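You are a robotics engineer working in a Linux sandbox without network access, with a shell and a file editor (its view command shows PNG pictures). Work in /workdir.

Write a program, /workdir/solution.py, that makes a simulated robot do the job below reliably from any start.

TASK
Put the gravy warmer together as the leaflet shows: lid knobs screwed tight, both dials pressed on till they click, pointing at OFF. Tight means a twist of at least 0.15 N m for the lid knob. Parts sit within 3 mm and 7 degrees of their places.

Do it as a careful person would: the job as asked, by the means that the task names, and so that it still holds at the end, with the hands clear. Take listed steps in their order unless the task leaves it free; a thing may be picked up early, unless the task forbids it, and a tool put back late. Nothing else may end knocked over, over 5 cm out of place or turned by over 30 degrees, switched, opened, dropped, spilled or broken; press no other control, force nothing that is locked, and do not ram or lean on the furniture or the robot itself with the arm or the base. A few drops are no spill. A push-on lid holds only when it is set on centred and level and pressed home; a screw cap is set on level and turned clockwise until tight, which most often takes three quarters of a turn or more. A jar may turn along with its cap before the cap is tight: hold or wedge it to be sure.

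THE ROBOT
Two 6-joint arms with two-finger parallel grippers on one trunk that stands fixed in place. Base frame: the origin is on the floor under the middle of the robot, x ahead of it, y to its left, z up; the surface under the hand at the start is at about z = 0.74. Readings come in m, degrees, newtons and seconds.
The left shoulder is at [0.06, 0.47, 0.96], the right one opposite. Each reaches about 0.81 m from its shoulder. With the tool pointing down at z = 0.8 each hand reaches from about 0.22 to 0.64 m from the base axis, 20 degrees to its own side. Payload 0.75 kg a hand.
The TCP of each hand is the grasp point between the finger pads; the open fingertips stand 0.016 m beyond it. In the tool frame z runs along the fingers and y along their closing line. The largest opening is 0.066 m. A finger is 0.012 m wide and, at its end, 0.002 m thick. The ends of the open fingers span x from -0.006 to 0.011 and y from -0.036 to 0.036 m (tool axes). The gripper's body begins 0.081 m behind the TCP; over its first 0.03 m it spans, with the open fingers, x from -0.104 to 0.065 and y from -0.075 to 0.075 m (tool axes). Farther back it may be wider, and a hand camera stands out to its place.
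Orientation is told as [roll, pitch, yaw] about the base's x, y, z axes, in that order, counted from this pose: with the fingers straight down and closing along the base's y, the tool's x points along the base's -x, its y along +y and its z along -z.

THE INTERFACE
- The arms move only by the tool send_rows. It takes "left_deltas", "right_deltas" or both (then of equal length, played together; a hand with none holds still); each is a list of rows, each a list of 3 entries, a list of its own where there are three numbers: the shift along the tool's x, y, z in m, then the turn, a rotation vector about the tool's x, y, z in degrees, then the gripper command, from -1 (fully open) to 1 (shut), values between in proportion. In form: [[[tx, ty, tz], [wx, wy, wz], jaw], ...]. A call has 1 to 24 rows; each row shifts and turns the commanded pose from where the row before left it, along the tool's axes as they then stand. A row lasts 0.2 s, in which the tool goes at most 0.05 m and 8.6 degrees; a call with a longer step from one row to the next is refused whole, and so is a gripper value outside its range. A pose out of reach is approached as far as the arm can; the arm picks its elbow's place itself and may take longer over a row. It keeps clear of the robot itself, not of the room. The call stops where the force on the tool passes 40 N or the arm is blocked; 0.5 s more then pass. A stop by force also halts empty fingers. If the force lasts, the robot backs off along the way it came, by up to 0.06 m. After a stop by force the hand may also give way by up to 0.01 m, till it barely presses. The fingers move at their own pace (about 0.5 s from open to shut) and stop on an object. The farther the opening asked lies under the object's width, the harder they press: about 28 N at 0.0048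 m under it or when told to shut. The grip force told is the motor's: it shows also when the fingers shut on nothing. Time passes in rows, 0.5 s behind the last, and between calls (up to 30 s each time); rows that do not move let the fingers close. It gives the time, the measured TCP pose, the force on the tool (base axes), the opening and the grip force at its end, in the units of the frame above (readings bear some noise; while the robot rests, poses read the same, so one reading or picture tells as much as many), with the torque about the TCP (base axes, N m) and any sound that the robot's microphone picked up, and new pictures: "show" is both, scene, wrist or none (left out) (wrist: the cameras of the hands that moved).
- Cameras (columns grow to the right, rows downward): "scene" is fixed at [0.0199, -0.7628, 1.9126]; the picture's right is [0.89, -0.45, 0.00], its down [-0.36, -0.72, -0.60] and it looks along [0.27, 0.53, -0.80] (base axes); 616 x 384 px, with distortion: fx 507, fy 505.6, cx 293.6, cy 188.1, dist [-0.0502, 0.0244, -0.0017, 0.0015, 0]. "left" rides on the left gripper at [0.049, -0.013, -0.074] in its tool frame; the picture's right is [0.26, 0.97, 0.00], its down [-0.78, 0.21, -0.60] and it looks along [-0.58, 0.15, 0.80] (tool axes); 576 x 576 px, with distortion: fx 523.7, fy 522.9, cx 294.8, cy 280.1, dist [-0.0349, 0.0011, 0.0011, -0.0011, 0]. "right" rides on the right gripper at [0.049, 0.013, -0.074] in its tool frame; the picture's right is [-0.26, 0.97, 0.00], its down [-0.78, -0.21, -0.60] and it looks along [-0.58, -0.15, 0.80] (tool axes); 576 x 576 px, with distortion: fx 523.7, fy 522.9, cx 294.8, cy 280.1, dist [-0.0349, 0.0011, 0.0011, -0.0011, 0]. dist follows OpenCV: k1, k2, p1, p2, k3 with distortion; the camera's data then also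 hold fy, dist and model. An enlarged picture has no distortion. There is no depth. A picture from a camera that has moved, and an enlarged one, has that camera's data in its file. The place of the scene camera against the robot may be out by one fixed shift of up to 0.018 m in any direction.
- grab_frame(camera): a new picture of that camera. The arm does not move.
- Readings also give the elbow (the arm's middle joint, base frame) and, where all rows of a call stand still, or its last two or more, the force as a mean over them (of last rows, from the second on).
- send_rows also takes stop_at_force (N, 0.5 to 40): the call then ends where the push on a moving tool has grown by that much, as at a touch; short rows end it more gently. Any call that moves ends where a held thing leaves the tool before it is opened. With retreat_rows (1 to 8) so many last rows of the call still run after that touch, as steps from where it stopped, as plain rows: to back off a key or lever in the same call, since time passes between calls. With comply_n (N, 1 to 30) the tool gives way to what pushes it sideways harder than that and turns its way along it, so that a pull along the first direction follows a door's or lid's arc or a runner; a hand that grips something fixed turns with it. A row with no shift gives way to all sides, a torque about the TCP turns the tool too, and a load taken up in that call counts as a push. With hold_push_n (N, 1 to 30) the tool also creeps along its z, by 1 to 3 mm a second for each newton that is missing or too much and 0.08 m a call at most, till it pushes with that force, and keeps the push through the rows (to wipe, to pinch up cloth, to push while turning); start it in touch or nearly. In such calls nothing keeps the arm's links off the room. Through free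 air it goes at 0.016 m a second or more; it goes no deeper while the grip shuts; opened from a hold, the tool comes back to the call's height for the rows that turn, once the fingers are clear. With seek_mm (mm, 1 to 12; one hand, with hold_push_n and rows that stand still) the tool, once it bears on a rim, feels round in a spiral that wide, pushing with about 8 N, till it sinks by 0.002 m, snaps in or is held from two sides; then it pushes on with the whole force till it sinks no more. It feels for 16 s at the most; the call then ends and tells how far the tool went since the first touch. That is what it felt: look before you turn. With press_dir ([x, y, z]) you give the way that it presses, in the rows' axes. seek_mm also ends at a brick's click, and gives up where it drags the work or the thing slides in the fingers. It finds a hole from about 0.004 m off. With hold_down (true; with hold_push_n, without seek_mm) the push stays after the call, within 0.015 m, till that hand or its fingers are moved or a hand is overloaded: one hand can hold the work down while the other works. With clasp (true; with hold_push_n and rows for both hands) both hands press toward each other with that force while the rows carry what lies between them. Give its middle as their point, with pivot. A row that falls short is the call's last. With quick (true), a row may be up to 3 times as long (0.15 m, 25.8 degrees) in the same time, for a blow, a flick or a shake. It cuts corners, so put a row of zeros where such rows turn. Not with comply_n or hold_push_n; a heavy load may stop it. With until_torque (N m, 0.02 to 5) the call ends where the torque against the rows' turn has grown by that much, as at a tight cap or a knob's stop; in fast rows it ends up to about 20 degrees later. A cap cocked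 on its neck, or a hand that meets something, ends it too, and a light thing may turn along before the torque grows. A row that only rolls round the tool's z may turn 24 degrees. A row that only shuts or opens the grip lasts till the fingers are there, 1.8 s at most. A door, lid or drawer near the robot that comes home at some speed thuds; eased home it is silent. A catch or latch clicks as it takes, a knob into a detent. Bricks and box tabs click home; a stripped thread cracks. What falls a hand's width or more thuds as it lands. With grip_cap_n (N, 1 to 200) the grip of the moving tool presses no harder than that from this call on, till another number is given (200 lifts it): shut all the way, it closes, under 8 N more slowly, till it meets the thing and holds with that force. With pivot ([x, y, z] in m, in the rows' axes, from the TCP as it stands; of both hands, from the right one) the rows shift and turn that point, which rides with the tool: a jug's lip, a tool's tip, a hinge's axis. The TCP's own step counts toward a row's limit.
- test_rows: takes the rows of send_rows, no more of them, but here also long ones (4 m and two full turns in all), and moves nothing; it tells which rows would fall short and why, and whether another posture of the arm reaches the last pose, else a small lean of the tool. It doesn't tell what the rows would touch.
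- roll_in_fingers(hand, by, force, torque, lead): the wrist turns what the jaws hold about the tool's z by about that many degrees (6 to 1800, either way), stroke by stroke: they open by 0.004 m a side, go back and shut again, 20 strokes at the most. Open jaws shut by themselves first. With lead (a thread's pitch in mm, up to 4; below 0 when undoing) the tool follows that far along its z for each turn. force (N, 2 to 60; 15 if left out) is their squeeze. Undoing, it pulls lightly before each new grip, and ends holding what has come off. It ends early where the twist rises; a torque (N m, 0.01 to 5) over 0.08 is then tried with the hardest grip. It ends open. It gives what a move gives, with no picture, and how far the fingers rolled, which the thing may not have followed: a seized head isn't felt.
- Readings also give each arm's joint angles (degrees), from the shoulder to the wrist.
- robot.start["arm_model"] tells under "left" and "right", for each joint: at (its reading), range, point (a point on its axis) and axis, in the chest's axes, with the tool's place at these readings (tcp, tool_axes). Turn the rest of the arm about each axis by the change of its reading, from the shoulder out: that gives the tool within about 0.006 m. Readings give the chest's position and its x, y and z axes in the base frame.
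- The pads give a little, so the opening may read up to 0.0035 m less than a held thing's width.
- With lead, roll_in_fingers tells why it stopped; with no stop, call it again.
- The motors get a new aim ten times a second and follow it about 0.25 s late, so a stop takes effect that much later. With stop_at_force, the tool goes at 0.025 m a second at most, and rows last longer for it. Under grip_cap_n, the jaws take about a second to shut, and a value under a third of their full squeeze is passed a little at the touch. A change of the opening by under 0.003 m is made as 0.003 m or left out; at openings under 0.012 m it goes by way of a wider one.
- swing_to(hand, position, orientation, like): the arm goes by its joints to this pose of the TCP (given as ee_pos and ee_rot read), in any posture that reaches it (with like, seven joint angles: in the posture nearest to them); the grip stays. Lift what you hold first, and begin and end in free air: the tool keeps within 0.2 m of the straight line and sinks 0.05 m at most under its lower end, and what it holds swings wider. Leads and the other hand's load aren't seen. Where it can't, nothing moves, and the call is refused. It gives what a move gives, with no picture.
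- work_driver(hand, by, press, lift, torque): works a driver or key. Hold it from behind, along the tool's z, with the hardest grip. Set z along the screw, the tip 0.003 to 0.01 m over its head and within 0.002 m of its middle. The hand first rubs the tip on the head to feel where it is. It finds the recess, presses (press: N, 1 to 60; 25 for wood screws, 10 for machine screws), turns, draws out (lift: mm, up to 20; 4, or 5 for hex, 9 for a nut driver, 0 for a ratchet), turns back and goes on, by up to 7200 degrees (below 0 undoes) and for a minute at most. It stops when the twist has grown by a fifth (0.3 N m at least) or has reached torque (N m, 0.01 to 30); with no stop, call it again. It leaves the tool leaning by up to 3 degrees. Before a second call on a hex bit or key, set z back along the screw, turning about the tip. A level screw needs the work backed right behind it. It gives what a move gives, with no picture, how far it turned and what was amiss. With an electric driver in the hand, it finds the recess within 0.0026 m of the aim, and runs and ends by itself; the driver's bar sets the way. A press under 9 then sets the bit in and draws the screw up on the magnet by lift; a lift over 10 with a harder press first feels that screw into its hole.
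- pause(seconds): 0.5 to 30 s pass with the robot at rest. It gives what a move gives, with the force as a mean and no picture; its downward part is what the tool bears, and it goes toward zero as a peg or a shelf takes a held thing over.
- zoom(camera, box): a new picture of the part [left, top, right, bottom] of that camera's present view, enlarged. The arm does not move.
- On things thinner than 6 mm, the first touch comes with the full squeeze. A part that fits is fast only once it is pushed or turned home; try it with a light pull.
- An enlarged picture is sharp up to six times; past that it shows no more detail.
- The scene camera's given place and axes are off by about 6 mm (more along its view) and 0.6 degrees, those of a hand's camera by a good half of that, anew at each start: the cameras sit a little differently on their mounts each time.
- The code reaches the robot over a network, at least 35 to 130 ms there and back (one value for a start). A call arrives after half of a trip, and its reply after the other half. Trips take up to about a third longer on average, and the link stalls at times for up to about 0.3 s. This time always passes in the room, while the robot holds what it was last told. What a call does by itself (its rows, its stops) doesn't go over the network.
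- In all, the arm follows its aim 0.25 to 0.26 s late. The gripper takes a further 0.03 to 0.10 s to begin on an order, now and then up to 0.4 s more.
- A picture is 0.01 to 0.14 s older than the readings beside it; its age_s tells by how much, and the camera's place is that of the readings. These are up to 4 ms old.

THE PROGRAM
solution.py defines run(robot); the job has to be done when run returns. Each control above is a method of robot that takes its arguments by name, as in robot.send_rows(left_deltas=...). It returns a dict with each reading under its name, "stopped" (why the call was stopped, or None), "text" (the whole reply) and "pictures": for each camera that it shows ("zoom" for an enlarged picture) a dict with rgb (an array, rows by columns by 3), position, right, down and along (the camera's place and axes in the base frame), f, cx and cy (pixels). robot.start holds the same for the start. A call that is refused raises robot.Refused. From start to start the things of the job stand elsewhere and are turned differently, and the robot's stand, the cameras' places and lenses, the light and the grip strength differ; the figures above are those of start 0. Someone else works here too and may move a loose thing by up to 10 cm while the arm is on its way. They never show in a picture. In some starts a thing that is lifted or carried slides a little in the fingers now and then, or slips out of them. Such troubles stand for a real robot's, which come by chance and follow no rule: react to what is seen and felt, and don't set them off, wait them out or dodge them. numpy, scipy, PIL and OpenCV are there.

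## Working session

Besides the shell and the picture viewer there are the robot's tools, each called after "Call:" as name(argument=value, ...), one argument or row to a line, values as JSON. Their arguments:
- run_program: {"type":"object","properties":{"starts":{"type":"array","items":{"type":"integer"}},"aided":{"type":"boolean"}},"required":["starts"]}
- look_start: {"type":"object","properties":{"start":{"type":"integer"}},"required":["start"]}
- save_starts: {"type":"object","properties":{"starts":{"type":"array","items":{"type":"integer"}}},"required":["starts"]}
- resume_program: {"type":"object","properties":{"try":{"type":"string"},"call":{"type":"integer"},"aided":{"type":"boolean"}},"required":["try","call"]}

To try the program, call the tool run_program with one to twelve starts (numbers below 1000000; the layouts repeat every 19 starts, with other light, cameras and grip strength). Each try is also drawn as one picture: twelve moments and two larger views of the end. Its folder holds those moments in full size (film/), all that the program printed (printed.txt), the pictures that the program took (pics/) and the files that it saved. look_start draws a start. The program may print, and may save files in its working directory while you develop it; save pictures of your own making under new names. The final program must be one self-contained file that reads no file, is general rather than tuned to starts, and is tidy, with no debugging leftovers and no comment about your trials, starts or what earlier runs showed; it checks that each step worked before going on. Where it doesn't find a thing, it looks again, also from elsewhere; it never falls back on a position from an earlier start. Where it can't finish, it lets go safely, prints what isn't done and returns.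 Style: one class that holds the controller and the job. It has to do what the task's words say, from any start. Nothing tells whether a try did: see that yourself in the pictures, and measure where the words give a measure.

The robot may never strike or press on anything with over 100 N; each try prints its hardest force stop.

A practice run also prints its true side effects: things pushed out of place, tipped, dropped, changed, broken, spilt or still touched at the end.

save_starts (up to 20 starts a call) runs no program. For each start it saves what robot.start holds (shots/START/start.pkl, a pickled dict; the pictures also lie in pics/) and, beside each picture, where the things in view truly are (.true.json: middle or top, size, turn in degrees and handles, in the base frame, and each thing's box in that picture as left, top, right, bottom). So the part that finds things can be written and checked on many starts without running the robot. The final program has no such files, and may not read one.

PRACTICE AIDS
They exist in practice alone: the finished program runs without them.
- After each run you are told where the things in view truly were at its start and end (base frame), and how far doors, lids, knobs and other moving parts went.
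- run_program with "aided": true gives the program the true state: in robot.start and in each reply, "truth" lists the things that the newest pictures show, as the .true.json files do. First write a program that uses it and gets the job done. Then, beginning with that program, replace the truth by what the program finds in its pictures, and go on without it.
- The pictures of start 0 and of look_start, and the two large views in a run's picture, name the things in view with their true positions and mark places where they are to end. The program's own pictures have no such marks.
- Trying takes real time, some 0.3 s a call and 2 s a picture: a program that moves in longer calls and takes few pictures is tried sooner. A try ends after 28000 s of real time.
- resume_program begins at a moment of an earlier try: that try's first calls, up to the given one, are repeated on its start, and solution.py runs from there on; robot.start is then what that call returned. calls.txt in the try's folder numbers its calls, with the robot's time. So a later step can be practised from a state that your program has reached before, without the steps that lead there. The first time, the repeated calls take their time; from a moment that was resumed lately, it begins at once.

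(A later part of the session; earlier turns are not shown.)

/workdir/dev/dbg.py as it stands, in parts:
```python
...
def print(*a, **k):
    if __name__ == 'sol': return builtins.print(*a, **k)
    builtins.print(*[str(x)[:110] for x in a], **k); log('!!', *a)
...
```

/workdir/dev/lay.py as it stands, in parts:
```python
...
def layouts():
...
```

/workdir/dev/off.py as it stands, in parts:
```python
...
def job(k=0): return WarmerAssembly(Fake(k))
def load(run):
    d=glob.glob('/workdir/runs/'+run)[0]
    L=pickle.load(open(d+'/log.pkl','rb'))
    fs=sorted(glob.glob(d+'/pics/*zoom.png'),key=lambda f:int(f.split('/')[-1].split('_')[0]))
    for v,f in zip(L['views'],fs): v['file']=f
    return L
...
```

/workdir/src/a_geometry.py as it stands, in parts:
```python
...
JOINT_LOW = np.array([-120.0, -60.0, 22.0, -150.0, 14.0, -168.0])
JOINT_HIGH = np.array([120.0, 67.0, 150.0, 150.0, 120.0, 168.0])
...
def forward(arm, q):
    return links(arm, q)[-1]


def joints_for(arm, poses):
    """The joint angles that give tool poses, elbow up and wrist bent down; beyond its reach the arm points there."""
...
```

```bash
cd /workdir && cat src/e_looking.py
```

```text
    # ------------------------------------------------------------ looking

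    def look(self, arm, point=None, radius=None):
        """A picture of the arm's camera, enlarged to so much round a point if one is given."""
        tool = self.tool(arm)
        view = Record(arm=arm, q=arm.q, width=arm.width, pose=tool @ self.camera_mount(arm), **vars(arm.lens))
        box = np.array([0, 0, FRAME, FRAME])
        if point is not None:
            half = np.clip(1.1 * view.focal * radius / norm(point - view.pose[:3, 3]), 56, FRAME / 2)
            middle = np.clip(project(view, point), half, FRAME - half)
            box = np.r_[middle - half, middle + half]
        picture = self.robot.zoom(camera=arm.name, box=[int(round(b)) for b in box])['pictures']['zoom']
        view.rgb = np.ascontiguousarray(picture['rgb'])
        view.focal, view.centre = np.float32(picture['f']), np.float32([picture['cx'], picture['cy']])
        hidden = sum(hull_mask(view, apply(tool, finger_points(solid, side, arm.width)))
                     for solid in FINGER_SOLIDS for side in (1, -1))
        view.clear = cv2.erode((hidden == 0).astype(np.uint8), np.ones((11, 11)), borderValue=0)
        return prepare_edges(view)

    def face(self, arm, point, distance, aside=0.0, lean=0.0, but=None):
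        """Brings the camera to a clear view of a point, about that far off, that far round it and with that lean."""
        ray = unit(np.r_[((294, 200) - arm.lens.centre) / arm.lens.focal, 1])
        ways = np.array(list(product(range(-75, 76, 15), range(-30, 41, 10), (1.0, 1.3, 1.7))))
        tools = np.array([hand_pose(heading(point - arm.shoulder) + azimuth, tip, point)
                          @ shift(*-apply(self.camera_mount(arm), ray * distance * scale)) for azimuth, tip, scale in ways])
        costs = self.pose_costs(arm, tools, arm.width, 35.0, self.lying())
        costs += (((ways - [aside, lean, 1]) / [45, 25, 0.4]) ** 2).sum(1)
        eyes = (tools @ self.camera_mount(arm))[:, :3, 3]
        sights = point + np.linspace(30, distance, 20)[:, None] * unit(eyes - point)[:, None]
        costs += 6 * np.clip(1 - self.gaps(sights, self.lying(but))[1:].min((0, 2)) / 16, 0, 1)
        if costs.min() > 25:
            raise Setback(f'the {arm.name} camera has no view of {point.round()}')
        self.travel(arm, tools[costs.argmin()])

    def learn(self, predict, slack, view, model, least, rounds=1):
        """Fits a model whose pose in the camera follows from the state, and corrects the state by what is found.

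        slack is the covariance of what the state cannot explain. Tells whether the model was there.
        """
        expected = predict(self.state)
        slopes = jacobian(lambda state: untwist(inverse(expected) @ predict(state)), self.state)
        spread = slopes @ self.doubt @ slopes.T + slack
        fit = fit_pose(view, model, view.pose @ expected, spread, self.rng, rounds)
        if fit.match < least or fit.hits < 50:
            return False
        gain = self.doubt @ slopes.T @ np.linalg.inv(spread)
        self.revise(self.state + gain @ untwist(inverse(view.pose @ expected) @ fit.pose))
        self.doubt = self.doubt - gain @ (spread - fit.spread) @ gain.T
        return True

    def calibrate_camera(self, arm, views):
        """Finds how the camera sits on the hand from the open fingers, which stand still in all its pictures."""
        view = Record(**vars(views[0]))
        view.rgb, view.clear = np.mean([v.rgb for v in views], axis=0), np.pad(np.ones((FRAME - 8,) * 2, np.uint8), 4)
        edges = np.vstack([polyline(finger_points(FINGER_OUTLINE, side, view.width), 1.0) for side in (1, -1)])
        return self.learn(lambda state: inverse(self.camera_mount(arm, state)), variances(*[0.05] * 3, *[0.1] * 3),
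                          prepare_edges(view), lambda eye: edges, 0.7, rounds=2)

    def unscreened(self, edges, pose, eye, but=None):
        """Those edges of a thing at a pose that no other part hides from the eye, which is given in its frame."""
        for part in self.parts:
            if part is not but and part.pose is not None and norm((part.pose - pose)[:3, 3]) < 220:
                local = inverse(part.pose) @ pose
                edges = edges[~screened(KINDS[part.kind].shape, apply(local, edges[:, :3]), apply(local, eye))]
        return edges

    # ------------------------------------------------------------ the warmer

    def warmer_edges(self, eye):
        return self.unscreened(WARMER_EDGES, self.warmer(), eye)

    def sight_warmer(self, view, rounds=1):
        """Corrects the calibration and the warmer's place by its top; False if that is not where it should be."""
        arm = view.arm

        def camera(state):
            return forward(arm, view.q + state[arm.offsets]) @ self.camera_mount(arm, state)

        in_camera = inverse(camera(self.state)) @ self.warmer()
        wobble = jacobian(lambda v: untwist(inverse(in_camera) @ twist(v) @ in_camera), np.zeros(6))
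        slack = wobble @ variances(0.15, 0.15, 0.2, 0.5, 0.5, 0.5) @ wobble.T
        found = self.learn(lambda state: inverse(camera(state)) @ self.warmer(state), slack, view, self.warmer_edges,
                           0.55, rounds)
        view.pose = camera(self.state)
        return found

    def spot_warmer(self, view):
        """Searches a whole picture for the warmer; tells whether it is in it."""
        for guess, plate, yaw in product(dark_plates(view), PLATES, (0, 180)):
            fit = fit_pose(view, lambda eye: moved(shift(*-plate), self.warmer_edges(eye + plate)),
                           guess @ turn(z=yaw), variances(2.5, 2.5, 4, 8, 8, 10), self.rng)
            if fit.hits * fit.match > 120:
                middle = on_plane(view, project(view, apply(fit.pose, -plate)), UP * DECK)
                self.revise(np.r_[self.state[:24], middle, heading(fit.pose[:3, 0])])
                self.doubt[24:, 24:] += variances(15, 15, 0, 4)
                if self.sight_warmer(view, rounds=3):
                    return True
        return False

    def stand_at(self, arm, azimuth, radius, lean, z):
        """Goes to a lookout, given from the arm's shoulder with the azimuth counted away from the other arm."""
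        azimuth *= arm.side
        self.travel(arm, hand_pose(azimuth, lean, arm.shoulder * [1, 1, 0] + apply(turn(z=azimuth), [radius, 0, z])))

    def find_warmer(self, arms):
        for arm, lookout in product(arms, WARMER_LOOKOUTS):
            self.stand_at(arm, *lookout)
            view = self.look(arm)
            if self.sight_warmer(view, rounds=3) or self.spot_warmer(view):
                return view
        raise Setback('the warmer is nowhere to be seen')

    def check_warmer(self, arm, point, distance, aside=0.0, lean=0.0):
        """Looks at a point of the warmer to see where it stands now, and searches for it if it has been moved."""
        for turned in (0, -35, 35):
            self.face(arm, apply(self.warmer(), point), distance, aside + turned, lean)
            view = self.look(arm)
            if self.sight_warmer(view, rounds=2):
                return view
            if not self.spot_warmer(view):
                self.find_warmer([arm])
        raise Setback('the warmer does not show from near by')

    # ------------------------------------------------------------ the parts

    def fit_part(self, view, kind, pose, spread, but=None, rounds=1):
        def model(eye):
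            edges = outline(KINDS[kind].shape, eye)
            if self.on_warmer(pose):
                edges = edges[(apply(pose, edges[:, :3])[:, 2] > DECK) | (norm(edges[:, :2], axis=1) < 50)]
            return self.unscreened(edges, pose, eye, but) if but else edges

        fit = fit_pose(view, model, pose, spread, self.rng, rounds)
        fit.kind, fit.good = kind, fit.match > KINDS[kind].match and fit.hits > 40
        return fit

    def adopt(self, part, view, pose):
        """Records a part's pose as seen in a view, a dial's with its pointer along y."""
        angle = pointer_turn(view, pose) if part.kind == 'dial' else None
        part.pose, part.pointer_seen = pose @ turn(z=angle or 0), angle is not None
        if view.arm.load is part:
            view.arm.hold = inverse(self.tool(view.arm)) @ part.pose

    def measure(self, arm, part, lean, stray, height=1.5):
        """Corrects a part's pose, which may be out by about so much, from where the camera is; False if it is gone."""
        kind = KINDS[part.kind]
        view = self.look(arm, middle_of(part), kind.shape.size / 2 + 2.5 * stray + 4)
        pivot = apply(inverse(arm.hold), FINGERTIPS) if arm.load is part else kind.shape.middle
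        fit = self.fit_part(view, part.kind, part.pose, leeway(part.pose, pivot, lean, stray, height), part, rounds=2)
        if fit.good:
            self.adopt(part, view, fit.pose)
        return fit.good

    def identify(self, view, kinds, spot, ground):
        """The best fit of a part of these kinds lying toward a spot, or None."""
        fits, tries = [], [[(kind, *way) for way in rest_poses(kind, view, spot, ground)] for kind in kinds]
        for ways in zip(*tries):
            fits += [fit for fit in (self.fit_part(view, *way) for way in ways) if fit.good]
            if any(fit.match > 1.3 * KINDS[fit.kind].match for fit in fits):
                break
        return max(fits, key=lambda fit: fit.hits * fit.match, default=None)

    def register(self, view, fit):
        """Decides which part has been found: one that was missing, or else the nearest of its kind, which was moved."""
        if fit.kind == 'crock':
            rim = project(view, apply(fit.pose, circle(57, 74, 60)[:, :3]))
            red = np.median(redness(sample(view.rgb, rim))[sample(view.clear, rim) > 0]) > 0.35
            parts = [part for part in self.parts if part.kind == 'crock' and (part.index == 0) == red]
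        else:
            parts = [part for part in self.parts if part.kind == fit.kind]

        def unlikelihood(part):
            return 25 if part.pose is None else norm((part.pose - fit.pose)[:3, 3]) + 1000 * self.on_warmer(part.pose)

        part = min(parts, key=unlikelihood)
        if unlikelihood(part) < 150:
            self.adopt(part, view, fit.pose)

    def notice(self, arm, keenness=1.0):
        """Takes a wide picture, and a close one of each spot on the wood that no known thing accounts for."""
        view = self.look(arm)
        for kinds, radius, z, least in ((('lid', 'crock'), 58, 780, 0.11), (('dial', 'collar', 'knob'), 15, 757, 0.22)):
            for spot in odd_spots(view, radius, z, least / keenness)[:10]:
                sight = spot + np.arange(-25, 400, 5)[:, None] * unit(view.pose[:3, 3] - spot)
                if self.gaps(sight[sight[:, 2] > BOARD + 5], self.lying()).min() > 4 and all(
                        norm(sight - middle_of(part), axis=1).min() > 15 for part in self.lying()):
                    close = self.look(arm, spot, 1.3 * radius + 20)
                    fit = self.identify(close, kinds, spot, (TABLE + BOARD) / 2)
                    if fit:
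                        self.register(close, fit)
        return view

    def nearer_arm(self, point):
        return min(self.arms, key=lambda arm: norm(point - arm.shoulder))

    def search(self, part, near):
        """Looks for a missing part, first near a point and then all over the table."""
        places = [near] + sorted((np.array([x, y, BOARD]) for x in (330, 490, 650) for y in np.linspace(-520, 520, 7)),
                                 key=lambda place: norm(place - near))
        for aside, place in product((0, 50, -50), places):
            arm = self.nearer_arm(place)
            self.face(arm, np.r_[place[:2], BOARD], 380, aside, -20)
            self.notice(arm, keenness=1.7)
            if part.pose is not None:
                return
        raise Setback(f'a {part.kind} is nowhere to be seen')

    def examine(self, arm, part):
        """Takes a close look at a part, from other sides too if need be; if it is gone, finds it again."""
        shape, last = KINDS[part.kind].shape, middle_of(part)
        for aside, lean in ((0, 0), (45, 10), (-45, 10)):
            self.face(arm, last, 170 + 2 * shape.radius, aside, lean, part)
            if self.measure(arm, part, 2.0, 3.0) or self.measure(arm, part, 9.0, 8.0, 7.0):
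                return
            known, part.pose = part.pose, None
            self.notice(arm)
            if part.pose is not None:
                raise Setback(f'the {part.kind} is not where it was')
            part.pose = known
        part.pose = None
        self.search(part, last)
        raise Setback(f'the {part.kind} is not where it was')

    def survey(self):
        """Calibrates each arm on the warmer, finds the parts and maps what else is on the table."""
        views = []
        for arm in self.arms:
            self.take_over(arm)
            arm.parked = False
            self.park(arm)
        for arm in self.arms:
            backdrops = []
            for lookout in WARMER_LOOKOUTS[2::-1] + WARMER_LOOKOUTS[3:]:
                self.stand_at(arm, *lookout)
                backdrops.append(self.look(arm))
                if len(backdrops) >= 3 and self.calibrate_camera(arm, backdrops):
                    break
            else:
                raise Setback(f'the {arm.name} camera does not show its fingers')
            self.find_warmer([arm])
            for distance, aside, lean in ((330, 45, 20), (220, 20, 30), (270, 0, 0), (220, -20, 30), (330, -45, 20)):
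                view = self.check_warmer(arm, np.array([0, -35.0, 0]), distance, aside * arm.side, lean)
            views.append(view)
            for lookout in TABLE_LOOKOUTS:
                self.stand_at(arm, *lookout)
                views.append(self.notice(arm))
        self.table = map_table(views, lambda points: self.gaps(points, self.lying())[1:].min(0) < 35)
```

```bash
cd /workdir && cat src/f_handling.py
```

```text
    # ------------------------------------------------------------ planning

    def grasps(self, arm, part, pose, ways):
        """Tool poses and their costs for a part at a pose: a row for each way to hold it, a column for each spin."""
        tools = pose @ SPINS[None] @ np.linalg.inv(ways)[:, None]
        parts = self.lying(part) + [Record(kind=part.kind, pose=pose)]
        costs = self.pose_costs(arm, tools.reshape(-1, 4, 4), KINDS[part.kind].width + SLACK, 2.5, parts)
        return tools, costs.reshape(len(ways), -1)

    def hold_costs(self, part, pose):
        """The least cost of a part at a pose for each arm and each way to hold it."""
        ways, dislike = holds(part.kind)
        return np.array([self.grasps(arm, part, pose, ways)[1].min(1) + dislike for arm in self.arms])

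    def free_spots(self, part):
        """Level places with room to set a part down, the roomiest first."""
        radius = KINDS[part.kind].shape.radius
        spots = np.array([[x, y, z] for x in range(260, 680, 15) for y in range(-500, 501, 15) for z in (TABLE, BOARD, DECK)])
        feet = spots[:, None] + circle(radius + 8, -3, 12)[:, :3]
        borne = (self.gaps(feet, []).min(0) < 0).all(1) & (read_map(self.table, self.table.inland, spots) > radius + 20)
        for well in WELLS:
            borne &= norm(spots - apply(self.warmer(), well), axis=1) > WELL_RADIUS + radius + 12
        spots = spots[borne]
        room = np.zeros(len(spots))
        for reach in np.arange(0, radius + 80, 10):
            ring = spots[:, None] + circle(reach, 6 if reach < radius + 35 else 18, 24)[:, :3]
            room += 10 * ((room == reach) & (self.gaps(ring, self.lying(part)).min((0, 2)) > 4))
        chosen = []
        for spot, space in sorted(zip(spots, room), key=lambda item: -item[1]):
            if space > radius + 22 and all(norm(spot - other) > 110 for other in chosen):
                chosen.append(spot)
        if part.kind == 'crock':
            wells = [self.seat('crock', station)[:3, 3] for station in (0, 1)]
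            chosen += [well for well in wells if all(norm(well - p.pose[:3, 3]) > 60 for p in self.lying(part))]
        return chosen

    def route(self, part, seat):
        """The first leg of the easiest way to a seat, by other places if the part must change hands or be righted.

        Returns the whole way's cost, the arm, how it is to hold the part, and where it is to set it down.
        """
        stops = [seat, part.pose]
        costs = [self.hold_costs(part, pose) for pose in stops]
        if (costs[0] + costs[1]).min() > REGRASP + 4:
            spots = self.free_spots(part)
            stops += [shift(*spot) for spot in spots]
            if tilt(part.pose) > 60:
                shape = KINDS[part.kind].shape
                near = sorted((spot for spot in spots if spot[2] < DECK), key=lambda spot: norm(spot - middle_of(part)))
                stops += [shift(*spot + UP * shape.radius) @ spin @ turn(y=90) @ shift(*-shape.middle)
                          for spot in near[:3] for spin in SPINS[::4]]
            costs += [self.hold_costs(part, pose) for pose in stops[2:]]
        costs = np.array(costs)
        legs = (costs[:, None] + costs[None]).min((2, 3))
        onward = np.r_[0, np.full(len(stops) - 1, np.inf)]
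        for _ in range(3):
            onward[2:] = (legs + onward).min(1)[2:] + REGRASP
        stop = (legs[1] + onward).argmin()
        arm, way = np.unravel_index((costs[1] + costs[stop]).argmin(), costs[1].shape)
        return legs[1, stop] + onward[stop], self.arms[arm], holds(part.kind)[0][way], stops[stop]

    # ------------------------------------------------------------ picking and placing

    def best_grasp(self, arm, part, pose, hold):
        """The easiest tool pose for a part held that way, and for a dial on its shaft the one that leaves it at OFF."""
        (tools,), (costs,) = self.grasps(arm, part, pose, hold[None])
        if costs.min() > 25:
            raise Setback(f'the {arm.name} arm cannot get at the {part.kind}')
        if part.kind == 'dial' and arm.load:
            costs = costs + [min(1.2, abs(self.off_error(tool @ hold)) / 80) for tool in tools]
        return tools[costs.argmin()]

    def track(self, arm, part, tool):
        """Looks at a part that is just ahead of the fingers, and shifts a tool pose by as much as the part is off."""
        before = middle_of(part)
        if not self.measure(arm, part, 1.0, 2.0) or norm(middle_of(part) - before) > 8:
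            raise Setback(f'the {part.kind} is not at the fingers')
        return shift(*middle_of(part) - before) @ tool

    def reach_round(self, arm, part, tool):
        """Brings the open fingers round a part at about that tool pose, checking on the way where the part is."""
        self.set_jaws(arm, KINDS[part.kind].width + SLACK)
        self.travel(arm, backed(tool))
        tool = self.track(arm, part, tool)
        self.glide(arm, tool, 8)
        self.settle(arm, self.track(arm, part, tool), within=(1.3, 1.3))

    def close_on(self, arm, part):
        self.set_jaws(arm, 0)
        if abs(arm.width - KINDS[part.kind].width) > 5:
            raise Setback(f'the fingers missed the {part.kind}')

    def measure_load(self, arm):
        """Sees how the part sits in the fingers now."""
        if not (self.measure(arm, arm.load, 2.0, 1.5) or self.measure(arm, arm.load, 10.0, 4.0, 4.0)):
            raise Setback(f'the {arm.load.kind} does not show in the fingers')

    def pick(self, arm, part, hold):
        self.reach_round(arm, part, self.best_grasp(arm, part, part.pose, hold))
        self.close_on(arm, part)
        arm.load, arm.hold = part, inverse(self.tool(arm)) @ part.pose
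        self.glide(arm, shift(z=KINDS[part.kind].entry + 18) @ self.tool(arm), 7)
        if part.kind == 'crock':
            grip = shift(*apply(self.tool(arm), FINGERTIPS - 12 * UP))
            hinge = unit(np.cross(UP, middle_of(part) - grip[:3, 3]))
            part.pose = grip @ turn(*hinge * CROCK_SAG) @ inverse(grip) @ part.pose
            arm.hold = inverse(self.tool(arm)) @ part.pose
            self.measure(arm, part, 6.0, 3.0, 3.0)
        self.measure_load(arm)

    def base_offset(self, arm, goal):
        """How far the thing under a goal is off its known place, as far as it shows past the held part."""
        kind = KINDS[arm.load.kind]
        if not self.on_warmer(goal):
            return np.zeros(3)
        view = self.look(arm, goal[:3, 3], 45 + kind.shape.radius)
        base = self.fitted(kind.base, arm.load.station)
        if base and norm((base.pose - goal)[:2, 3]) < 10:
            known = base.pose
            fit = self.fit_part(view, base.kind, known, variances(0.3, 0.3, 0.01, 1.5, 1.5, 1.2), base, rounds=2)
        else:
            under = (inverse(self.warmer()) @ goal)[:3, 3] * [1, 1, 0]
            known = self.warmer() @ shift(*under)
            fit = fit_pose(view, lambda eye: moved(shift(*-under), self.warmer_edges(eye + under)), known,
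                           variances(0.3, 0.3, 0.3, 1.5, 1.5, 1.2), self.rng, rounds=2)
        if fit.count > 80 and fit.match < 0.3:
            raise Setback(f'the seat of the {arm.load.kind} is not where it was')
        return (fit.pose - known)[:3, 3] * (fit.match > 0.5 and fit.hits > 40)

    def place(self, arm, goal):
        """Sets the held part down at a goal, steering by sight, and lets go once it is down."""
        part = arm.load
        kind = KINDS[part.kind]
        entry = kind.entry if self.on_warmer(goal) else 4
        goal = self.best_grasp(arm, part, goal, arm.hold) @ arm.hold

        def above(height):
            return shift(z=height) @ goal @ inverse(arm.hold)

        self.travel(arm, above(entry + 40))
        known = goal
        for nudge in ((0, 0), (0, 0), (1.5, 0), (-0.8, 1.3), (-0.8, -1.3)):
            self.measure_load(arm)
            self.glide(arm, above(entry + 17), 8)
            goal = shift(*nudge) @ shift(*self.base_offset(arm, known)) @ known
            self.glide(arm, above(entry + 5), 5)
            self.measure_load(arm)
            self.settle(arm, above(entry + 4), arm.hold[:3, 3], (0.7, 2.0))
            self.glide(arm, above(max(0, entry - 7)), 3)
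            if (part.pose - goal)[2, 3] < max(2.0, entry - 3.5):
                self.glide(arm, above(-0.5), 6)
                self.measure_load(arm)
                if (part.pose - goal)[2, 3] < 2.5:
                    return
            self.glide(arm, above(entry + 30), 7)
        raise Setback(f'the {part.kind} does not go down')

    def let_go(self, arm):
        part, arm.load = arm.load, None
        self.set_jaws(arm, KINDS[part.kind].width + SLACK)
        self.withdraw(arm)
        self.set_jaws(arm, OPENING)

    def bring(self, part):
        """Takes a part to its seat, in as many legs as that needs. Returns the arm, which still holds it there."""
        for _ in range(5):
            _, arm, hold, stop = self.route(part, self.seat(part.kind, part.station))
            final = norm(stop - self.seat(part.kind, part.station)) < 1
            if self.on_warmer(stop):
                stop = inverse(self.warmer()) @ stop
                self.inspect(arm, int(stop[0, 3] > 0), self.fitted(KINDS[part.kind].base, part.station) if final else None)
                stop = self.seat(part.kind, part.station) if final else self.warmer() @ stop
            before = middle_of(part)
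            self.examine(arm, part)
            if norm(middle_of(part) - before) < 15:
                self.pick(arm, part, hold)
                self.place(arm, stop)
                if final:
                    return arm
                self.let_go(arm)
                self.examine(arm, part)
        raise Setback(f'the {part.kind} did not get to its seat')

    def recover(self):
        """After a setback: sets down what a hand still holds, and draws the hands clear."""
        for arm in self.arms:
            if arm.load and arm.width < KINDS[arm.load.kind].width - 6:
                arm.load.pose[2, 3] = BOARD
                arm.load = None
            if arm.load:
                stops = [shift(*spot) for spot in self.free_spots(arm.load)]
                self.place(arm, min(stops, key=lambda stop: self.grasps(arm, arm.load, stop, arm.hold[None])[1].min()))
                self.let_go(arm)
            elif not arm.parked:
                self.set_jaws(arm, min(OPENING, max(40, arm.width + 10)))
                self.withdraw(arm)
                self.set_jaws(arm, OPENING)
```

```bash
cd /workdir && cat src/g_job.py src/z_run.py; cat dev/dbg.py dev/main.py dev/off.py dev/lay.py dev/ed.py dev/build.sh dev/show.py
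```

```text
    # ------------------------------------------------------------ turning and pressing

    def stance(self, part):
        """The arm and the hold that turn a standing part farthest in one stroke, and the spins between which they can."""
        ways, choices = holds(part.kind)[0], []
        for arm in self.arms:
            costs = self.grasps(arm, part, shift(*part.pose[:3, 3]), ways)[1]
            for count in range(3, 32):
                worst = ndimage.maximum_filter1d(costs, count, mode='wrap', origin=-(count // 2))
                way, low = np.unravel_index(worst.argmin(), worst.shape)
                stance = Record(arm=arm, hold=ways[way], low=10.0 * low, high=10.0 * (low + count - 1))
                choices.append((worst.min() + 30 / (count - 1), stance))
        cost, stance = min(choices, key=lambda choice: choice[0])
        if cost > 35:
            raise Setback(f'no arm can turn the {part.kind}')
        return stance

    @staticmethod
    def spun(part, stance, spin):
        return shift(*part.pose[:3, 3]) @ turn(z=spin) @ inverse(stance.hold)

    def orbit(self, part, stance, start, end, push=0.0):
        """Swings the hand about a part's axis from one spin to another; returns the twist that it then feels."""
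        arm, rows = stance.arm, abs(end - start) / (4.5 if stance.arm.jaw > 0.9 else 7.0)
        tools = [self.spun(part, stance, start + (end - start) * share) for share in np.r_[0, eased(rows)]]
        self.follow(arm, self.readings_for(arm, tools), push)
        return arm.torque[2] + np.cross((self.tool(arm) - part.pose)[:3, 3] / 1000, arm.force)[2]

    def regrip(self, part, stance, spin):
        """Centres the open fingers on a part and shuts them."""
        self.settle(stance.arm, self.track(stance.arm, part, self.spun(part, stance, spin)))
        self.close_on(stance.arm, part)

    def off_error(self, pose):
        """How far a dial at this pose has to turn to point at OFF."""
        return wrap(self.state[27] - heading(pose[:3, 0]))

    def point_at_off(self, dial):
        stance = self.stance(dial)
        arm, middle = stance.arm, (stance.low + stance.high) / 2
        self.reach_round(arm, dial, self.spun(dial, stance, middle))
        spin = middle
        for _ in range(10):
            if abs(self.off_error(dial.pose)) < 2.0:
                break
            half = np.clip(self.off_error(dial.pose) / 2, stance.low - middle, stance.high - middle)
            self.orbit(dial, stance, spin, middle - half)
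            self.regrip(dial, stance, middle - half)
            spin = middle + half
            self.orbit(dial, stance, middle - half, spin)
            dial.pose = dial.pose @ turn(z=2 * half)
            self.set_jaws(arm, KINDS['dial'].width + SLACK)
            self.measure(arm, dial, 1.5, 2.0)
        self.withdraw(arm)
        self.set_jaws(arm, OPENING)
        return arm

    def press_home(self, dial):
        """Presses on a dial with the fingertips, harder and harder until it clicks."""
        ways = np.array(list(product(range(0, 360, 15), LEANS)))
        tips = FINGERTIPS + np.outer(np.sign(ways[:, 1]), [5, 0, 0])
        top = apply(dial.pose, UP * KINDS['dial'].shape.height)
        tools = np.array([hand_pose(*way, top) @ shift(*-tip) for way, tip in zip(ways, tips)])
        costs = np.array([self.pose_costs(arm, tools, 12.0, 5.0, self.lying(dial)) for arm in self.arms])
        which, way = np.unravel_index((costs + (ways[:, 1] / 30) ** 2).argmin(), costs.shape)
        arm, tool = self.arms[which], tools[way]
        self.travel(arm, backed(tool))
        tool = self.track(arm, dial, tool)
        self.set_jaws(arm, 12.0)
        self.glide(arm, shift(z=14) @ tool)
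        self.glide(arm, shift(z=5) @ tool, 5)
        self.settle(arm, shift(z=4) @ tool)
        self.glide(arm, shift(z=-1) @ tool, 3)
        self.sounds = []
        for push in (8, 14, 19, 24, 28, 32, 35):
            self.follow(arm, [arm.q] * 3, push)
            dial.fast = any('snap' in sound or 'click' in sound for sound in self.sounds)
            if dial.fast or norm(arm.force) > 35:
                break
        self.set_jaws(arm, 12.0)
        self.glide(arm, shift(z=15) @ tool, 8)
        self.withdraw(arm)
        self.set_jaws(arm, OPENING)
        if not dial.fast:
            raise Setback('the dial did not click')
        return arm

    def set_dial(self, dial):
        """Turns a dial that is on its shaft to OFF and presses it home."""
        if abs(self.off_error(dial.pose)) > 2.5:
            self.verify(self.point_at_off(dial), dial)
        if abs(self.off_error(dial.pose)) < 4 and not dial.fast:
            self.verify(self.press_home(dial), dial)
        if abs(self.off_error(dial.pose)) >= 4:
            raise Setback('the dial does not point at OFF')

    def start_thread(self, arm):
        """Turns the knob that has just been set on its stud as far as the present grip allows."""
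        knob = arm.load
        axis = Record(pose=shift(*knob.pose[:3, 3]))
        stance = Record(arm=arm, hold=inverse(self.tool(arm)) @ axis.pose)
        costs = self.grasps(arm, knob, axis.pose, stance.hold[None])[1][0]
        steps = np.cumprod(costs[:-13:-1] < costs[0] + 3).sum()
        self.orbit(axis, stance, 0, -10 * steps, push=5.0)

    def screw_down(self, knob):
        """Turns a knob clockwise, stroke by stroke, until it is down and has held against three firm twists.

        The hand bears down meanwhile, which keeps the lid from turning along until the twist is well past tight.
        """
        stance = self.stance(knob)
        arm, sweep = stance.arm, stance.high - stance.low
        spins = np.linspace(stance.high, stance.low, int(sweep / 85) + 2)
        self.reach_round(arm, knob, self.spun(knob, stance, stance.low + 20))
        idle = self.orbit(knob, stance, stance.low + 20, stance.low)
        spin, firm, since_down = stance.low, 0, 0.0
        for _ in range(int(2900 / sweep) + 3):
            self.orbit(knob, stance, spin, stance.high)
            self.regrip(knob, stance, stance.high)
            down = knob.pose[2, 3] - self.state[26] < KNOB_HOME + 1.3
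            for start, spin in zip(spins, spins[1:]):
                since_down += down * (start - spin)
                push = 6 + 4 * down + 2 * firm + min(6, max(0, since_down - 600) / 50)
                firm = firm + 1 if self.orbit(knob, stance, start, spin, push) - idle > TIGHT else 0
                if firm == 3:
                    break
            self.set_jaws(arm, KINDS['knob'].width + 20)
            if firm == 3:
                knob.fast = True
                self.centre(knob, stance, spin)
                return arm
        raise Setback('the knob does not get tight')

    def centre(self, knob, stance, spin):
        """Slides a lid by its knob back over the middle of the well, from which the strokes may have pushed it."""
        arm, middle = stance.arm, (stance.low + stance.high) / 2
        self.orbit(knob, stance, spin, middle)
        self.regrip(knob, stance, middle)
        self.measure(arm, knob, 1.5, 2.0)
        miss = apply(self.warmer(), WELLS[knob.station]) - knob.pose[:3, 3]
        if norm(miss[:2]) < 5:
            self.settle(arm, shift(*miss[:2]) @ self.tool(arm))
        self.set_jaws(arm, OPENING)
        self.withdraw(arm)

    # ------------------------------------------------------------ the job

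    def fitted(self, kind, station):
        return next((part for part in self.parts if part.kind == kind and part.station == station), None)

    def seat(self, kind, station):
        """The pose in which a part belongs: over its shaft, in its well, in its crock or on its lid's stud."""
        seat = self.warmer() @ shift(*(SHAFTS if kind == 'dial' else WELLS)[station] + UP * KINDS[kind].seat)
        guide = KINDS[kind].base and self.fitted('crock' if kind == 'lid' else 'lid', station)
        if guide:
            seat[:2, 3] = apply(guide.pose, UP * (seat - guide.pose)[2, 3])[:2]
        return seat

    def seated(self, part):
        if part.pose is None:
            return False
        x, y, z = (part.pose - self.seat(part.kind, part.station))[:3, 3]
        if part.kind == 'knob':
            z = z + KINDS['knob'].seat - KNOB_HOME if part.fast else np.clip(0, z - 1, z + 4)
        return np.hypot(x, y) < 2.7 and abs(z) < 2.3 + (part.kind == 'dial') and tilt(part.pose) < 4.5

    def inspect(self, arm, station, part):
        """Sees where the warmer stands now and then, if one is given, how a part and those under it sit."""
        self.doubt[24:, 24:] += variances(1.5, 1.5, 0.05, 0.5)
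        dial = part is not None and part.kind == 'dial'
        for aside, lean in ((0, 0), (40, 15), (-40, 15), (0, -20)):
            self.check_warmer(arm, SHAFTS[station] if dial else (SHAFTS[station] + 2 * WELLS[station]) / 3 + 30 * UP,
                              220 if dial else 270, aside, lean)
            stack, under = [], part
            while under:
                stack, under = [under] + stack, self.fitted(KINDS[under.kind].base, station)
            seen = [self.measure(arm, p, 2.0, 2.0) or self.measure(arm, p, 9.0, 6.0, 6.0) for p in stack]
            if all(seen) and (not dial or part.pointer_seen):
                return
        for unseen in (p for p, shown in zip(stack, seen) if not shown):
            self.examine(arm, unseen)

    def verify(self, arm, part):
        self.inspect(arm, part.station, part)
        if not self.seated(part):
            part.fast = False
            raise Setback(f'the {part.kind} does not sit right')

    def install(self, part):
        """Puts one part in its place and makes it fast; tells whether that worked out."""
        for attempt in range(7):
            try:
                if attempt:
                    self.recover()
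                arm = self.nearer_arm(self.seat(part.kind, part.station)[:3, 3])
                if not self.seated(part):
                    arm = self.bring(part)
                    if part.kind == 'knob':
                        self.start_thread(arm)
                    self.let_go(arm)
                self.verify(arm, part)
                if part.kind == 'dial':
                    self.set_dial(part)
                if part.kind == 'knob':
                    self.verify(self.screw_down(part), part)
                return
            except Setback as setback:
                print(f'{part.kind} on the {SIDES[part.station]} side: {setback}')
        raise Setback(f'the {part.kind} on the {SIDES[part.station]} side could not be fitted')

    def allot(self, kind):
        """Gives the two parts of a kind their stations, the easier way round; returns them, the harder one first."""
        parts = [part for part in self.parts if part.kind == kind]
        for part in parts:
            if part.pose is None:
                self.search(part, self.warmer()[:3, 3])
        orders = [(0, 1)] if kind == 'crock' else [(0, 1), (1, 0)]
        costs = np.array([[self.route(part, self.seat(kind, station))[0] for part, station in zip(parts, order)]
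                          for order in orders])
        best = np.minimum(costs, 99).sum(1).argmin()
        for part, station in zip(parts, orders[best]):
            part.station = station
        return parts if costs[best, 0] > costs[best, 1] else parts[::-1]

    def unfinished(self):
        """What is not as the leaflet shows it."""
        for kind, station in product(KINDS, (0, 1)):
            part = self.fitted(kind, station)
            if not (part and self.seated(part)):
                yield f'the {kind} on the {SIDES[station]} side is not in its place'
            elif kind in ('dial', 'knob') and not part.fast:
                yield f'the {kind} on the {SIDES[station]} side is loose'
            elif kind == 'dial' and abs(self.off_error(part.pose)) > 6:
                yield f'the dial on the {SIDES[station]} side does not point at OFF'

    def run(self):
        try:
            self.survey()
            for kind in KINDS:
                for part in self.allot(kind):
                    self.install(part)
        except Setback as setback:
            print(f'Stopped: {setback}.')
        for step in [self.recover] + [lambda arm=arm: self.park(arm) for arm in self.arms]:
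            try:
                step()
            except Setback as setback:
                print(f'While drawing back: {setback}.')
        print('\n'.join(f'Not done: {what}.' for what in self.unfinished()) or 'The gravy warmer is put together.')


def run(robot):
    WarmerAssembly(robot).run()


import pickle, time, builtins, traceback
np.set_printoptions(precision=1, suppress=True, linewidth=200)
def print(*a, **k):
    if __name__ == 'sol': return builtins.print(*a, **k)
    builtins.print(*[str(x)[:110] for x in a], **k); log('!!', *a)
def log(*a):
    if __name__ == 'sol': return builtins.print(*a)
    with open('log.txt', 'a') as f: builtins.print(*a, file=f)
class Spy:
    def __init__(s, robot):
        s.r = robot; s.start = robot.start; s.Refused = robot.Refused; s.n = 0; s.truth = robot.start.get('truth'); s.log = []; s.t = 0
    def __getattr__(s, name):
        def call(**kw):
            r = getattr(s.r, name)(**kw); s.n += 1; s.t = r.get('time', s.t)
            if r.get('truth') and name == 'zoom': s.truth = r['truth']
            s.log.append(dict(n=s.n, call=name, **{k: v for k, v in r.items() if k not in ('pictures', 'text') and (k != 'truth' or name == 'zoom')}))
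            if r.get('heard'): log('   #%d HEARD' % s.n, r['heard'])
            if r.get('stopped'): log('   #%d STOPPED' % s.n, r['stopped'])
            return r
        return call
class Dev(WarmerAssembly):
    def __init__(s, robot):
        s.views = []; s.stack = []; s.snaps = []
        super().__init__(Spy(robot))
    def say(s, *a): log('%d' % s.robot.n + ' ' * len(s.stack), *a)
    def look(s, arm, *a, **k):
        v = super().look(arm, *a, **k); v.n = s.robot.n
        v.d = dict(n=v.n, arm=arm.name, q=v.q, pose=v.pose, tool=s.tool(arm), focal=v.focal, centre=v.centre, width=v.width, state=s.state.copy(), cmd=arm.command, tag='/'.join(s.stack[-2:]), fits=[], parts=[dict(vars(p)) for p in s.parts])
        s.views.append(v.d)
        return v
    def true(s, kind, near):
        c = [t for t in s.robot.truth or [] if t['name'].endswith(kind)]
        t = min(c, key=lambda t: norm(np.array(t['centre']) * 1000 - near)) if c else None
        return t if t and norm(np.array(t['centre']) * 1000 - near) < 70 else None
    def fit_part(s, view, kind, pose, *a, **k):
        f = super().fit_part(view, kind, pose, *a, **k); s.last = f
        if s.stack[-1:] != ['identify']: view.d['fits'].append((kind, f.pose, f.match, f.hits, pose))
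        return f
    def identify(s, view, kinds, spot, *a):
        s.stack.append('identify'); f = super().identify(view, kinds, spot, *a); s.stack.pop()
        s.say('identify', spot, f and (f.kind, '%.2f' % f.match, f.pose[:3, 3], round(tilt(f.pose))))
        if f: view.d['fits'].append((f.kind, f.pose, f.match, f.hits, f.pose))
        return f
    def measure(s, arm, part, *a):
        b = part.pose; m = middle_of(part); ok = super().measure(arm, part, *a); t = s.true(part.kind, m)
        s.say('m', part.kind, '%.2f/%d' % (s.last.match, s.last.count), '' if ok else 'FAIL', 'd', middle_of(part) - m, 'tilt %.1f' % tilt(part.pose),
              *(('w', (inverse(s.warmer()) @ part.pose)[:3, 3]) if s.on_warmer(part.pose) else (part.pose[:3, 3],)), 'off %.1f %s' % (s.off_error(part.pose), part.pointer_seen) if part.kind == 'dial' else '',
              *(('T', np.array(t['centre']) * 1000 - middle_of(part), t['tilt'], t['yaw']) if t else ()))
        return ok
    def learn(s, predict, slack, view, model, *a, **k):
        b = s.state; ok = super().learn(predict, slack, view, model, *a, **k)
        s.say('learn', ok, (s.state - b)[24:])
        return ok
    def settle(s, arm, pose, point=FINGERTIPS, *a, **k):
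        n = s.robot.n; b = apply(s.tool(arm), point) - apply(pose, point); r = super().settle(arm, pose, point, *a, **k)
        s.say('settle', s.robot.n - n, b, apply(s.tool(arm), point) - apply(pose, point)); return r
    def glide(s, arm, pose, *a, **k):
        super().glide(arm, pose, *a, **k)
        if s.stack[-1] in ('place', 'press_home'): s.say('glide', apply(s.tool(arm), FINGERTIPS) - apply(pose, FINGERTIPS), 'F', arm.force)
    def follow(s, arm, path, push=0.0):
        super().follow(arm, path, push)
        if push and s.stack[-1] == 'press_home': s.say('push', push, (inverse(s.warmer()) @ s.tool(arm) @ shift(*FINGERTIPS))[:3, 3], 'F', arm.force)
    def orbit(s, part, stance, start, end, push=0.0):
        r = super().orbit(part, stance, start, end, push); arm = stance.arm
        if push or end < start or arm.jaw > .9: s.say('orbit %d..%d push %.0f twist %.2f' % (start, end, push, r), apply(s.tool(arm), FINGERTIPS) - apply(s.spun(part, stance, end), FINGERTIPS), 'F', arm.force, 'w %.1f' % arm.width)
        return r
    def base_offset(s, *a):
        s.stack.append('base'); r = super().base_offset(*a); s.stack.pop(); s.say('base', r); return r
    def route(s, part, seat):
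        t = time.time(); r = super().route(part, seat)
        s.say('route', part.kind, part.index, 'cost %.1f' % r[0], r[1].name, 'lean %d' % round(np.degrees(np.arcsin(inverse(r[2])[0, 2]))), 'direct' if r[3] is seat else ('via', r[3][:3, 3], round(tilt(r[3]))), '%.1fs' % (time.time() - t)); return r
    def stance(s, part):
        r = super().stance(part); s.say('stance', r.arm.name, 'lean %d' % round(np.degrees(np.arcsin(inverse(r.hold)[0, 2]))), r.low, r.high); return r
    def close_on(s, arm, part):
        try: super().close_on(arm, part)
        finally: s.say('closed %.1f' % arm.width)
    def snap(s):
        s.snaps.append((s.robot.n, pickle.dumps({k: v for k, v in vars(s).items() if k not in ('robot', 'views', 'snaps', 'table', 'last', 'stack')})))
    def save(s):
        pickle.dump(dict(views=s.views, log=s.robot.log, snaps=s.snaps, table=s.table, state=s.state, arms=s.arms, parts=s.parts, truth0=s.robot.start.get('truth')), open('log.pkl', 'wb'))
def _wrap(name):
    def f(s, *a, **k):
        if name == 'install': s.snap(); s.save()
        s.say('>', name, *[getattr(x, 'name', None) or getattr(x, 'kind', '') + str(getattr(x, 'station', '')) for x in a if isinstance(x, Record)], 't=%d' % s.robot.t)
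        s.stack.append(name); n = len(s.stack)
        try: return getattr(WarmerAssembly, name)(s, *a, **k)
        finally: del s.stack[n - 1:]
    setattr(Dev, name, f)
for _n in 'survey notice search examine inspect install pick place recover point_at_off press_home screw_down start_thread centre find_warmer'.split(): _wrap(_n)
def resumed(robot, path, n):
    L = pickle.load(open(path, 'rb')); s = Dev.__new__(Dev)
    s.views = []; s.stack = []; s.snaps = []; s.robot = Spy(robot); s.table = L['table']; s.robot.n = n
    vars(s).update(pickle.loads(dict(L['snaps'])[n])); s.read(robot.start)
    return s
def run(robot):
    j = Dev(robot)
    try: j.run()
    except Exception: log(traceback.format_exc()); raise
    finally: j.save(); log('END', j.robot.n, j.robot.t)
import sys,glob,json,pickle
sys.path.insert(0,'/workdir/dev')
from sol import *
class Fake:
    Refused=Exception
    def __init__(s,k=0): s.start=pickle.load(open('/workdir/shots/%d/start.pkl'%k,'rb'))
def job(k=0): return WarmerAssembly(Fake(k))
def load(run):
    d=glob.glob('/workdir/runs/'+run)[0]
    L=pickle.load(open(d+'/log.pkl','rb'))
    fs=sorted(glob.glob(d+'/pics/*zoom.png'),key=lambda f:int(f.split('/')[-1].split('_')[0]))
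    for v,f in zip(L['views'],fs): v['file']=f
    return L
def view_of(L,d,edges=True):
    v=Record(**d); v.arm=[a for a in L['arms'] if a.name==d['arm']][0]
    v.rgb=cv2.imread(d['file'])[...,::-1].copy()
    hidden=sum(hull_mask(v,apply(v.tool,finger_points(s,side,v.width))) for s in FINGER_SOLIDS for side in (1,-1))
    v.clear=cv2.erode((hidden==0).astype(np.uint8),np.ones((11,11)),borderValue=0)
    return prepare_edges(v) if edges else v
def draw(v,pose,model,im=None,col=(0,255,0)):
    im=v.rgb[...,::-1].copy() if im is None else im
    for p in project(v,apply(pose,model(apply(inverse(pose),v.pose[:3,3]))[:,:3])):
        if abs(p).max()<3000: cv2.circle(im,tuple(int(round(c*16)) for c in p),12,col,-1,cv2.LINE_AA,4)
    return im
def sheet(ims,cols,size=None,out='/workdir/v/a.png'):
    ims=[cv2.resize(i,(size,size),interpolation=cv2.INTER_AREA) if size else i for i in ims]
    while len(ims)%cols: ims.append(ims[0]*0)
    cv2.imwrite(out,np.vstack([np.hstack(ims[i:i+cols]) for i in range(0,len(ims),cols)]))
def label(im,s,y=22,sc=.7):
    cv2.putText(im,s,(4,y),0,sc,(0,0,0),4,cv2.LINE_AA); cv2.putText(im,s,(4,y),0,sc,(0,255,255),1,cv2.LINE_AA); return im
import json,glob,pickle,numpy as np
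def layouts():
    L={}
    for d in glob.glob('/workdir/shots/*'):
        k=int(d.split('/')[-1])%19
        for f in glob.glob(d+'/pics/*.true.json'):
            t=json.load(open(f)); t=t if isinstance(t,list) else t['things']
            for x in t:
                if not any(y['name']==x['name'] and np.linalg.norm(np.subtract(y['centre'],x['centre']))<.02 for y in L.setdefault(k,[])): L[k].append(x)
    return L
if __name__=='__main__':
    L=layouts()
    for k in sorted(L):
        s='%2d '%k
        for side in (1,-1):
            for n in ('d crock' if side>0 else 'm crock','crock lid','collar','lid knob','dial'):
                c=[x for x in L[k] if x['name'].endswith(n) and x['centre'][1]*side>0]
                s+=n.split()[-1][:2]+(' %d,%d,%d'%tuple(np.round(np.array(c[0]['centre'])*1000-[0,0,740]))+('t%d'%c[0]['tilt'] if c[0]['tilt'] else '') if c else '?')+' '
            s+='| '
        print(s)
def sub(f,*pairs):
    f='/workdir/src/'+[x for x in __import__('os').listdir('/workdir/src') if x.startswith(f+'_')][0] if len(f)==1 else f
    s=open(f).read()
    for a,b in zip(pairs[::2],pairs[1::2]):
        assert s.count(a)==1,(f,a,s.count(a)); s=s.replace(a,b)
    open(f,'w').write(s)
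def redef(f,name,text):
    import re
    f='/workdir/src/'+[x for x in __import__('os').listdir('/workdir/src') if x.startswith(f+'_')][0]
    s=open(f).read(); m=re.search(r'^( *)def %s\('%name,s,re.M); n=len(m.group(1))
    e=re.compile(r'\n\n+(?= {0,%d}\S)|\n*\Z'%n).search(s,m.start())
    open(f,'w').write(s[:m.start()]+text.strip('\n')+s[e.start():] if text else s[:m.start()]+s[e.end():])
#!/bin/bash
cd /workdir
if [ -z "$1" ]; then cat src/[a-y]_*.py src/z_run.py > solution.py; else cat src/[a-y]_*.py dev/dbg.py "$@" > solution.py; fi
cat src/[a-y]_*.py dev/dbg.py > dev/sol.py
python3 -m py_compile solution.py && date
from off import *
def show(run,pick,cols=5,size=380):
    L=load(run); ims=[]
    for d in L['views']:
        if pick(d):
            v=view_of(L,d,False); im=v.rgb[...,::-1].copy()
            im[cv2.morphologyEx(v.clear,cv2.MORPH_GRADIENT,np.ones((2,2)))>0]=(255,0,255)
            for name,pose,m in d.get('fits',[]): draw(v,v.pose@pose,lambda e:outline(SHAPES[name],e),im)
            ims.append(label(im[::-1,::-1].copy(),'%d %s %s'%(d['n'],d['tag'],' '.join('%.2f'%f[2] for f in d.get('fits',[])))))
    return ims
if __name__=='__main__':
    ims=[]
    for r in sys.argv[4:]: ims+=show(r,lambda d:eval(sys.argv[1],dict(n=d['n'],tag=d['tag'],d=d)))
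    sheet(ims,int(sys.argv[2]),int(sys.argv[3]))
```

```bash
cd /workdir && cat > dev/s1.py <<'E'
from off import *
import time
j=job(0)
rng=np.random.default_rng(1)
for arm in j.arms:
    qs=rng.uniform(JOINT_LOW+5,JOINT_HIGH-5,(200,6))
    qs[:,1]=rng.uniform(-20,60,200); qs[:,2]=rng.uniform(30,110,200)
    P=np.array([forward(arm,q) for q in qs])
    print(abs(joints_for(arm,P)-qs).max(0), abs(joints_for(arm,P[0])-qs[0]).max())
from lay import layouts
L=layouts()
print({x['name'] for k in L for x in L[k]})
print(L[0][0]); print([x for x in L[4] if 'dial' in x['name']])
L=load('015_start57')
print(L.keys()); print([(v['n'],v['tag'],v['arm']) for v in L['views']])
E
cd dev && python3 s1.py; ls ../runs | tail -30
```

```text
[0. 0. 0. 0. 0. 0.] 4.796163466380676e-14
[0. 0. 0. 0. 0. 0.] 4.973799150320701e-14
{'blue napkin', 'gravy warmer', 'knob collar', 'cream crock', 'heat dial', 'right crock board', 'warmer leaflet', 'crock lid', 'lid knob', 'left crock board', 'red crock'}
{'name': 'gravy warmer', 'centre': [0.463, -0.012, 0.786], 'size': [0.3, 0.196, 0.093], 'yaw': -16.0, 'tilt': 0, 'foot_top_z': [0.74, 0.833], 'box': [270, 159, 364, 226]}
[{'name': 'heat dial', 'centre': [0.291, 0.511, 0.755], 'size': [0.03, 0.029, 0.018], 'yaw': 11.0, 'tilt': 90, 'foot_top_z': [0.74, 0.769], 'box': [281, 323, 297, 339]}, {'name': 'heat dial', 'centre': [0.38, -0.329, 0.761], 'size': [0.03, 0.029, 0.018], 'yaw': -102.0, 'tilt': 0, 'foot_top_z': [0.752, 0.769]}]
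dict_keys(['views', 'log', 'events', 'state', 'doubt', 'arms', 'truth0'])
[(6, 'first', 'left'), (8, 'first', 'left'), (10, 'first', 'left'), (11, 'warmer', 'left'), (13, 'warmer', 'left'), (15, 'warmer', 'left'), (17, 'warmer', 'left'), (19, 'warmer', 'left'), (21, 'survey', 'left'), (22, 'zoom crock', 'left'), (23, 'zoom lid', 'left'), (25, 'survey', 'left'), (26, 'zoom crock', 'left'), (27, 'zoom lid', 'left'), (28, 'zoom collar', 'left'), (29, 'zoom knob', 'left'), (30, 'zoom dial', 'left'), (32, 'survey', 'left'), (33, 'zoom crock', 'left'), (34, 'zoom collar', 'left'), (36, 'survey', 'left'), (37, 'zoom collar', 'left'), (38, 'zoom knob', 'left'), (40, 'survey', 'left'), (41, 'zoom collar', 'left'), (42, 'zoom knob', 'left'), (43, 'zoom dial', 'left'), (46, 'first', 'right'), (48, 'first', 'right'), (50, 'first', 'right'), (51, 'warmer', 'right'), (53, 'warmer', 'right'), (55, 'warmer', 'right'), (57, 'warmer', 'right'), (59, 'warmer', 'right'), (61, 'warmer', 'right'), (63, 'survey', 'right'), (64, 'zoom crock', 'right'), (65, 'zoom lid', 'right'), (67, 'survey', 'right'), (68, 'zoom crock', 'right'), (69, 'zoom lid', 'right'), (70, 'zoom collar', 'right'), (71, 'zoom knob', 'right'), (72, 'zoom dial', 'right'), (74, 'survey', 'right'), (75, 'zoom crock', 'right'), (76, 'zoom collar', 'right'), (77, 'zoom knob', 'right'), (79, 'survey', 'right'), (80, 'zoom knob', 'right'), (81, 'zoom dial', 'right'), (83, 'survey', 'right'), (84, 'zoom dial', 'right')]
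004_start4
005_start12
005_start4
005_start9
006_start11
007_start1
007_start5
008_start1
008_start13
010_start11
010_start16
011_start1
011_start11
012_start30
012_start5
013_start30
013_start5
014_start5
015_start57
015_start59
015_start60
015_start61
015_start63
015_start64
015_start65
015_start66
015_start67
015_start70
015_start74
015_start75
```

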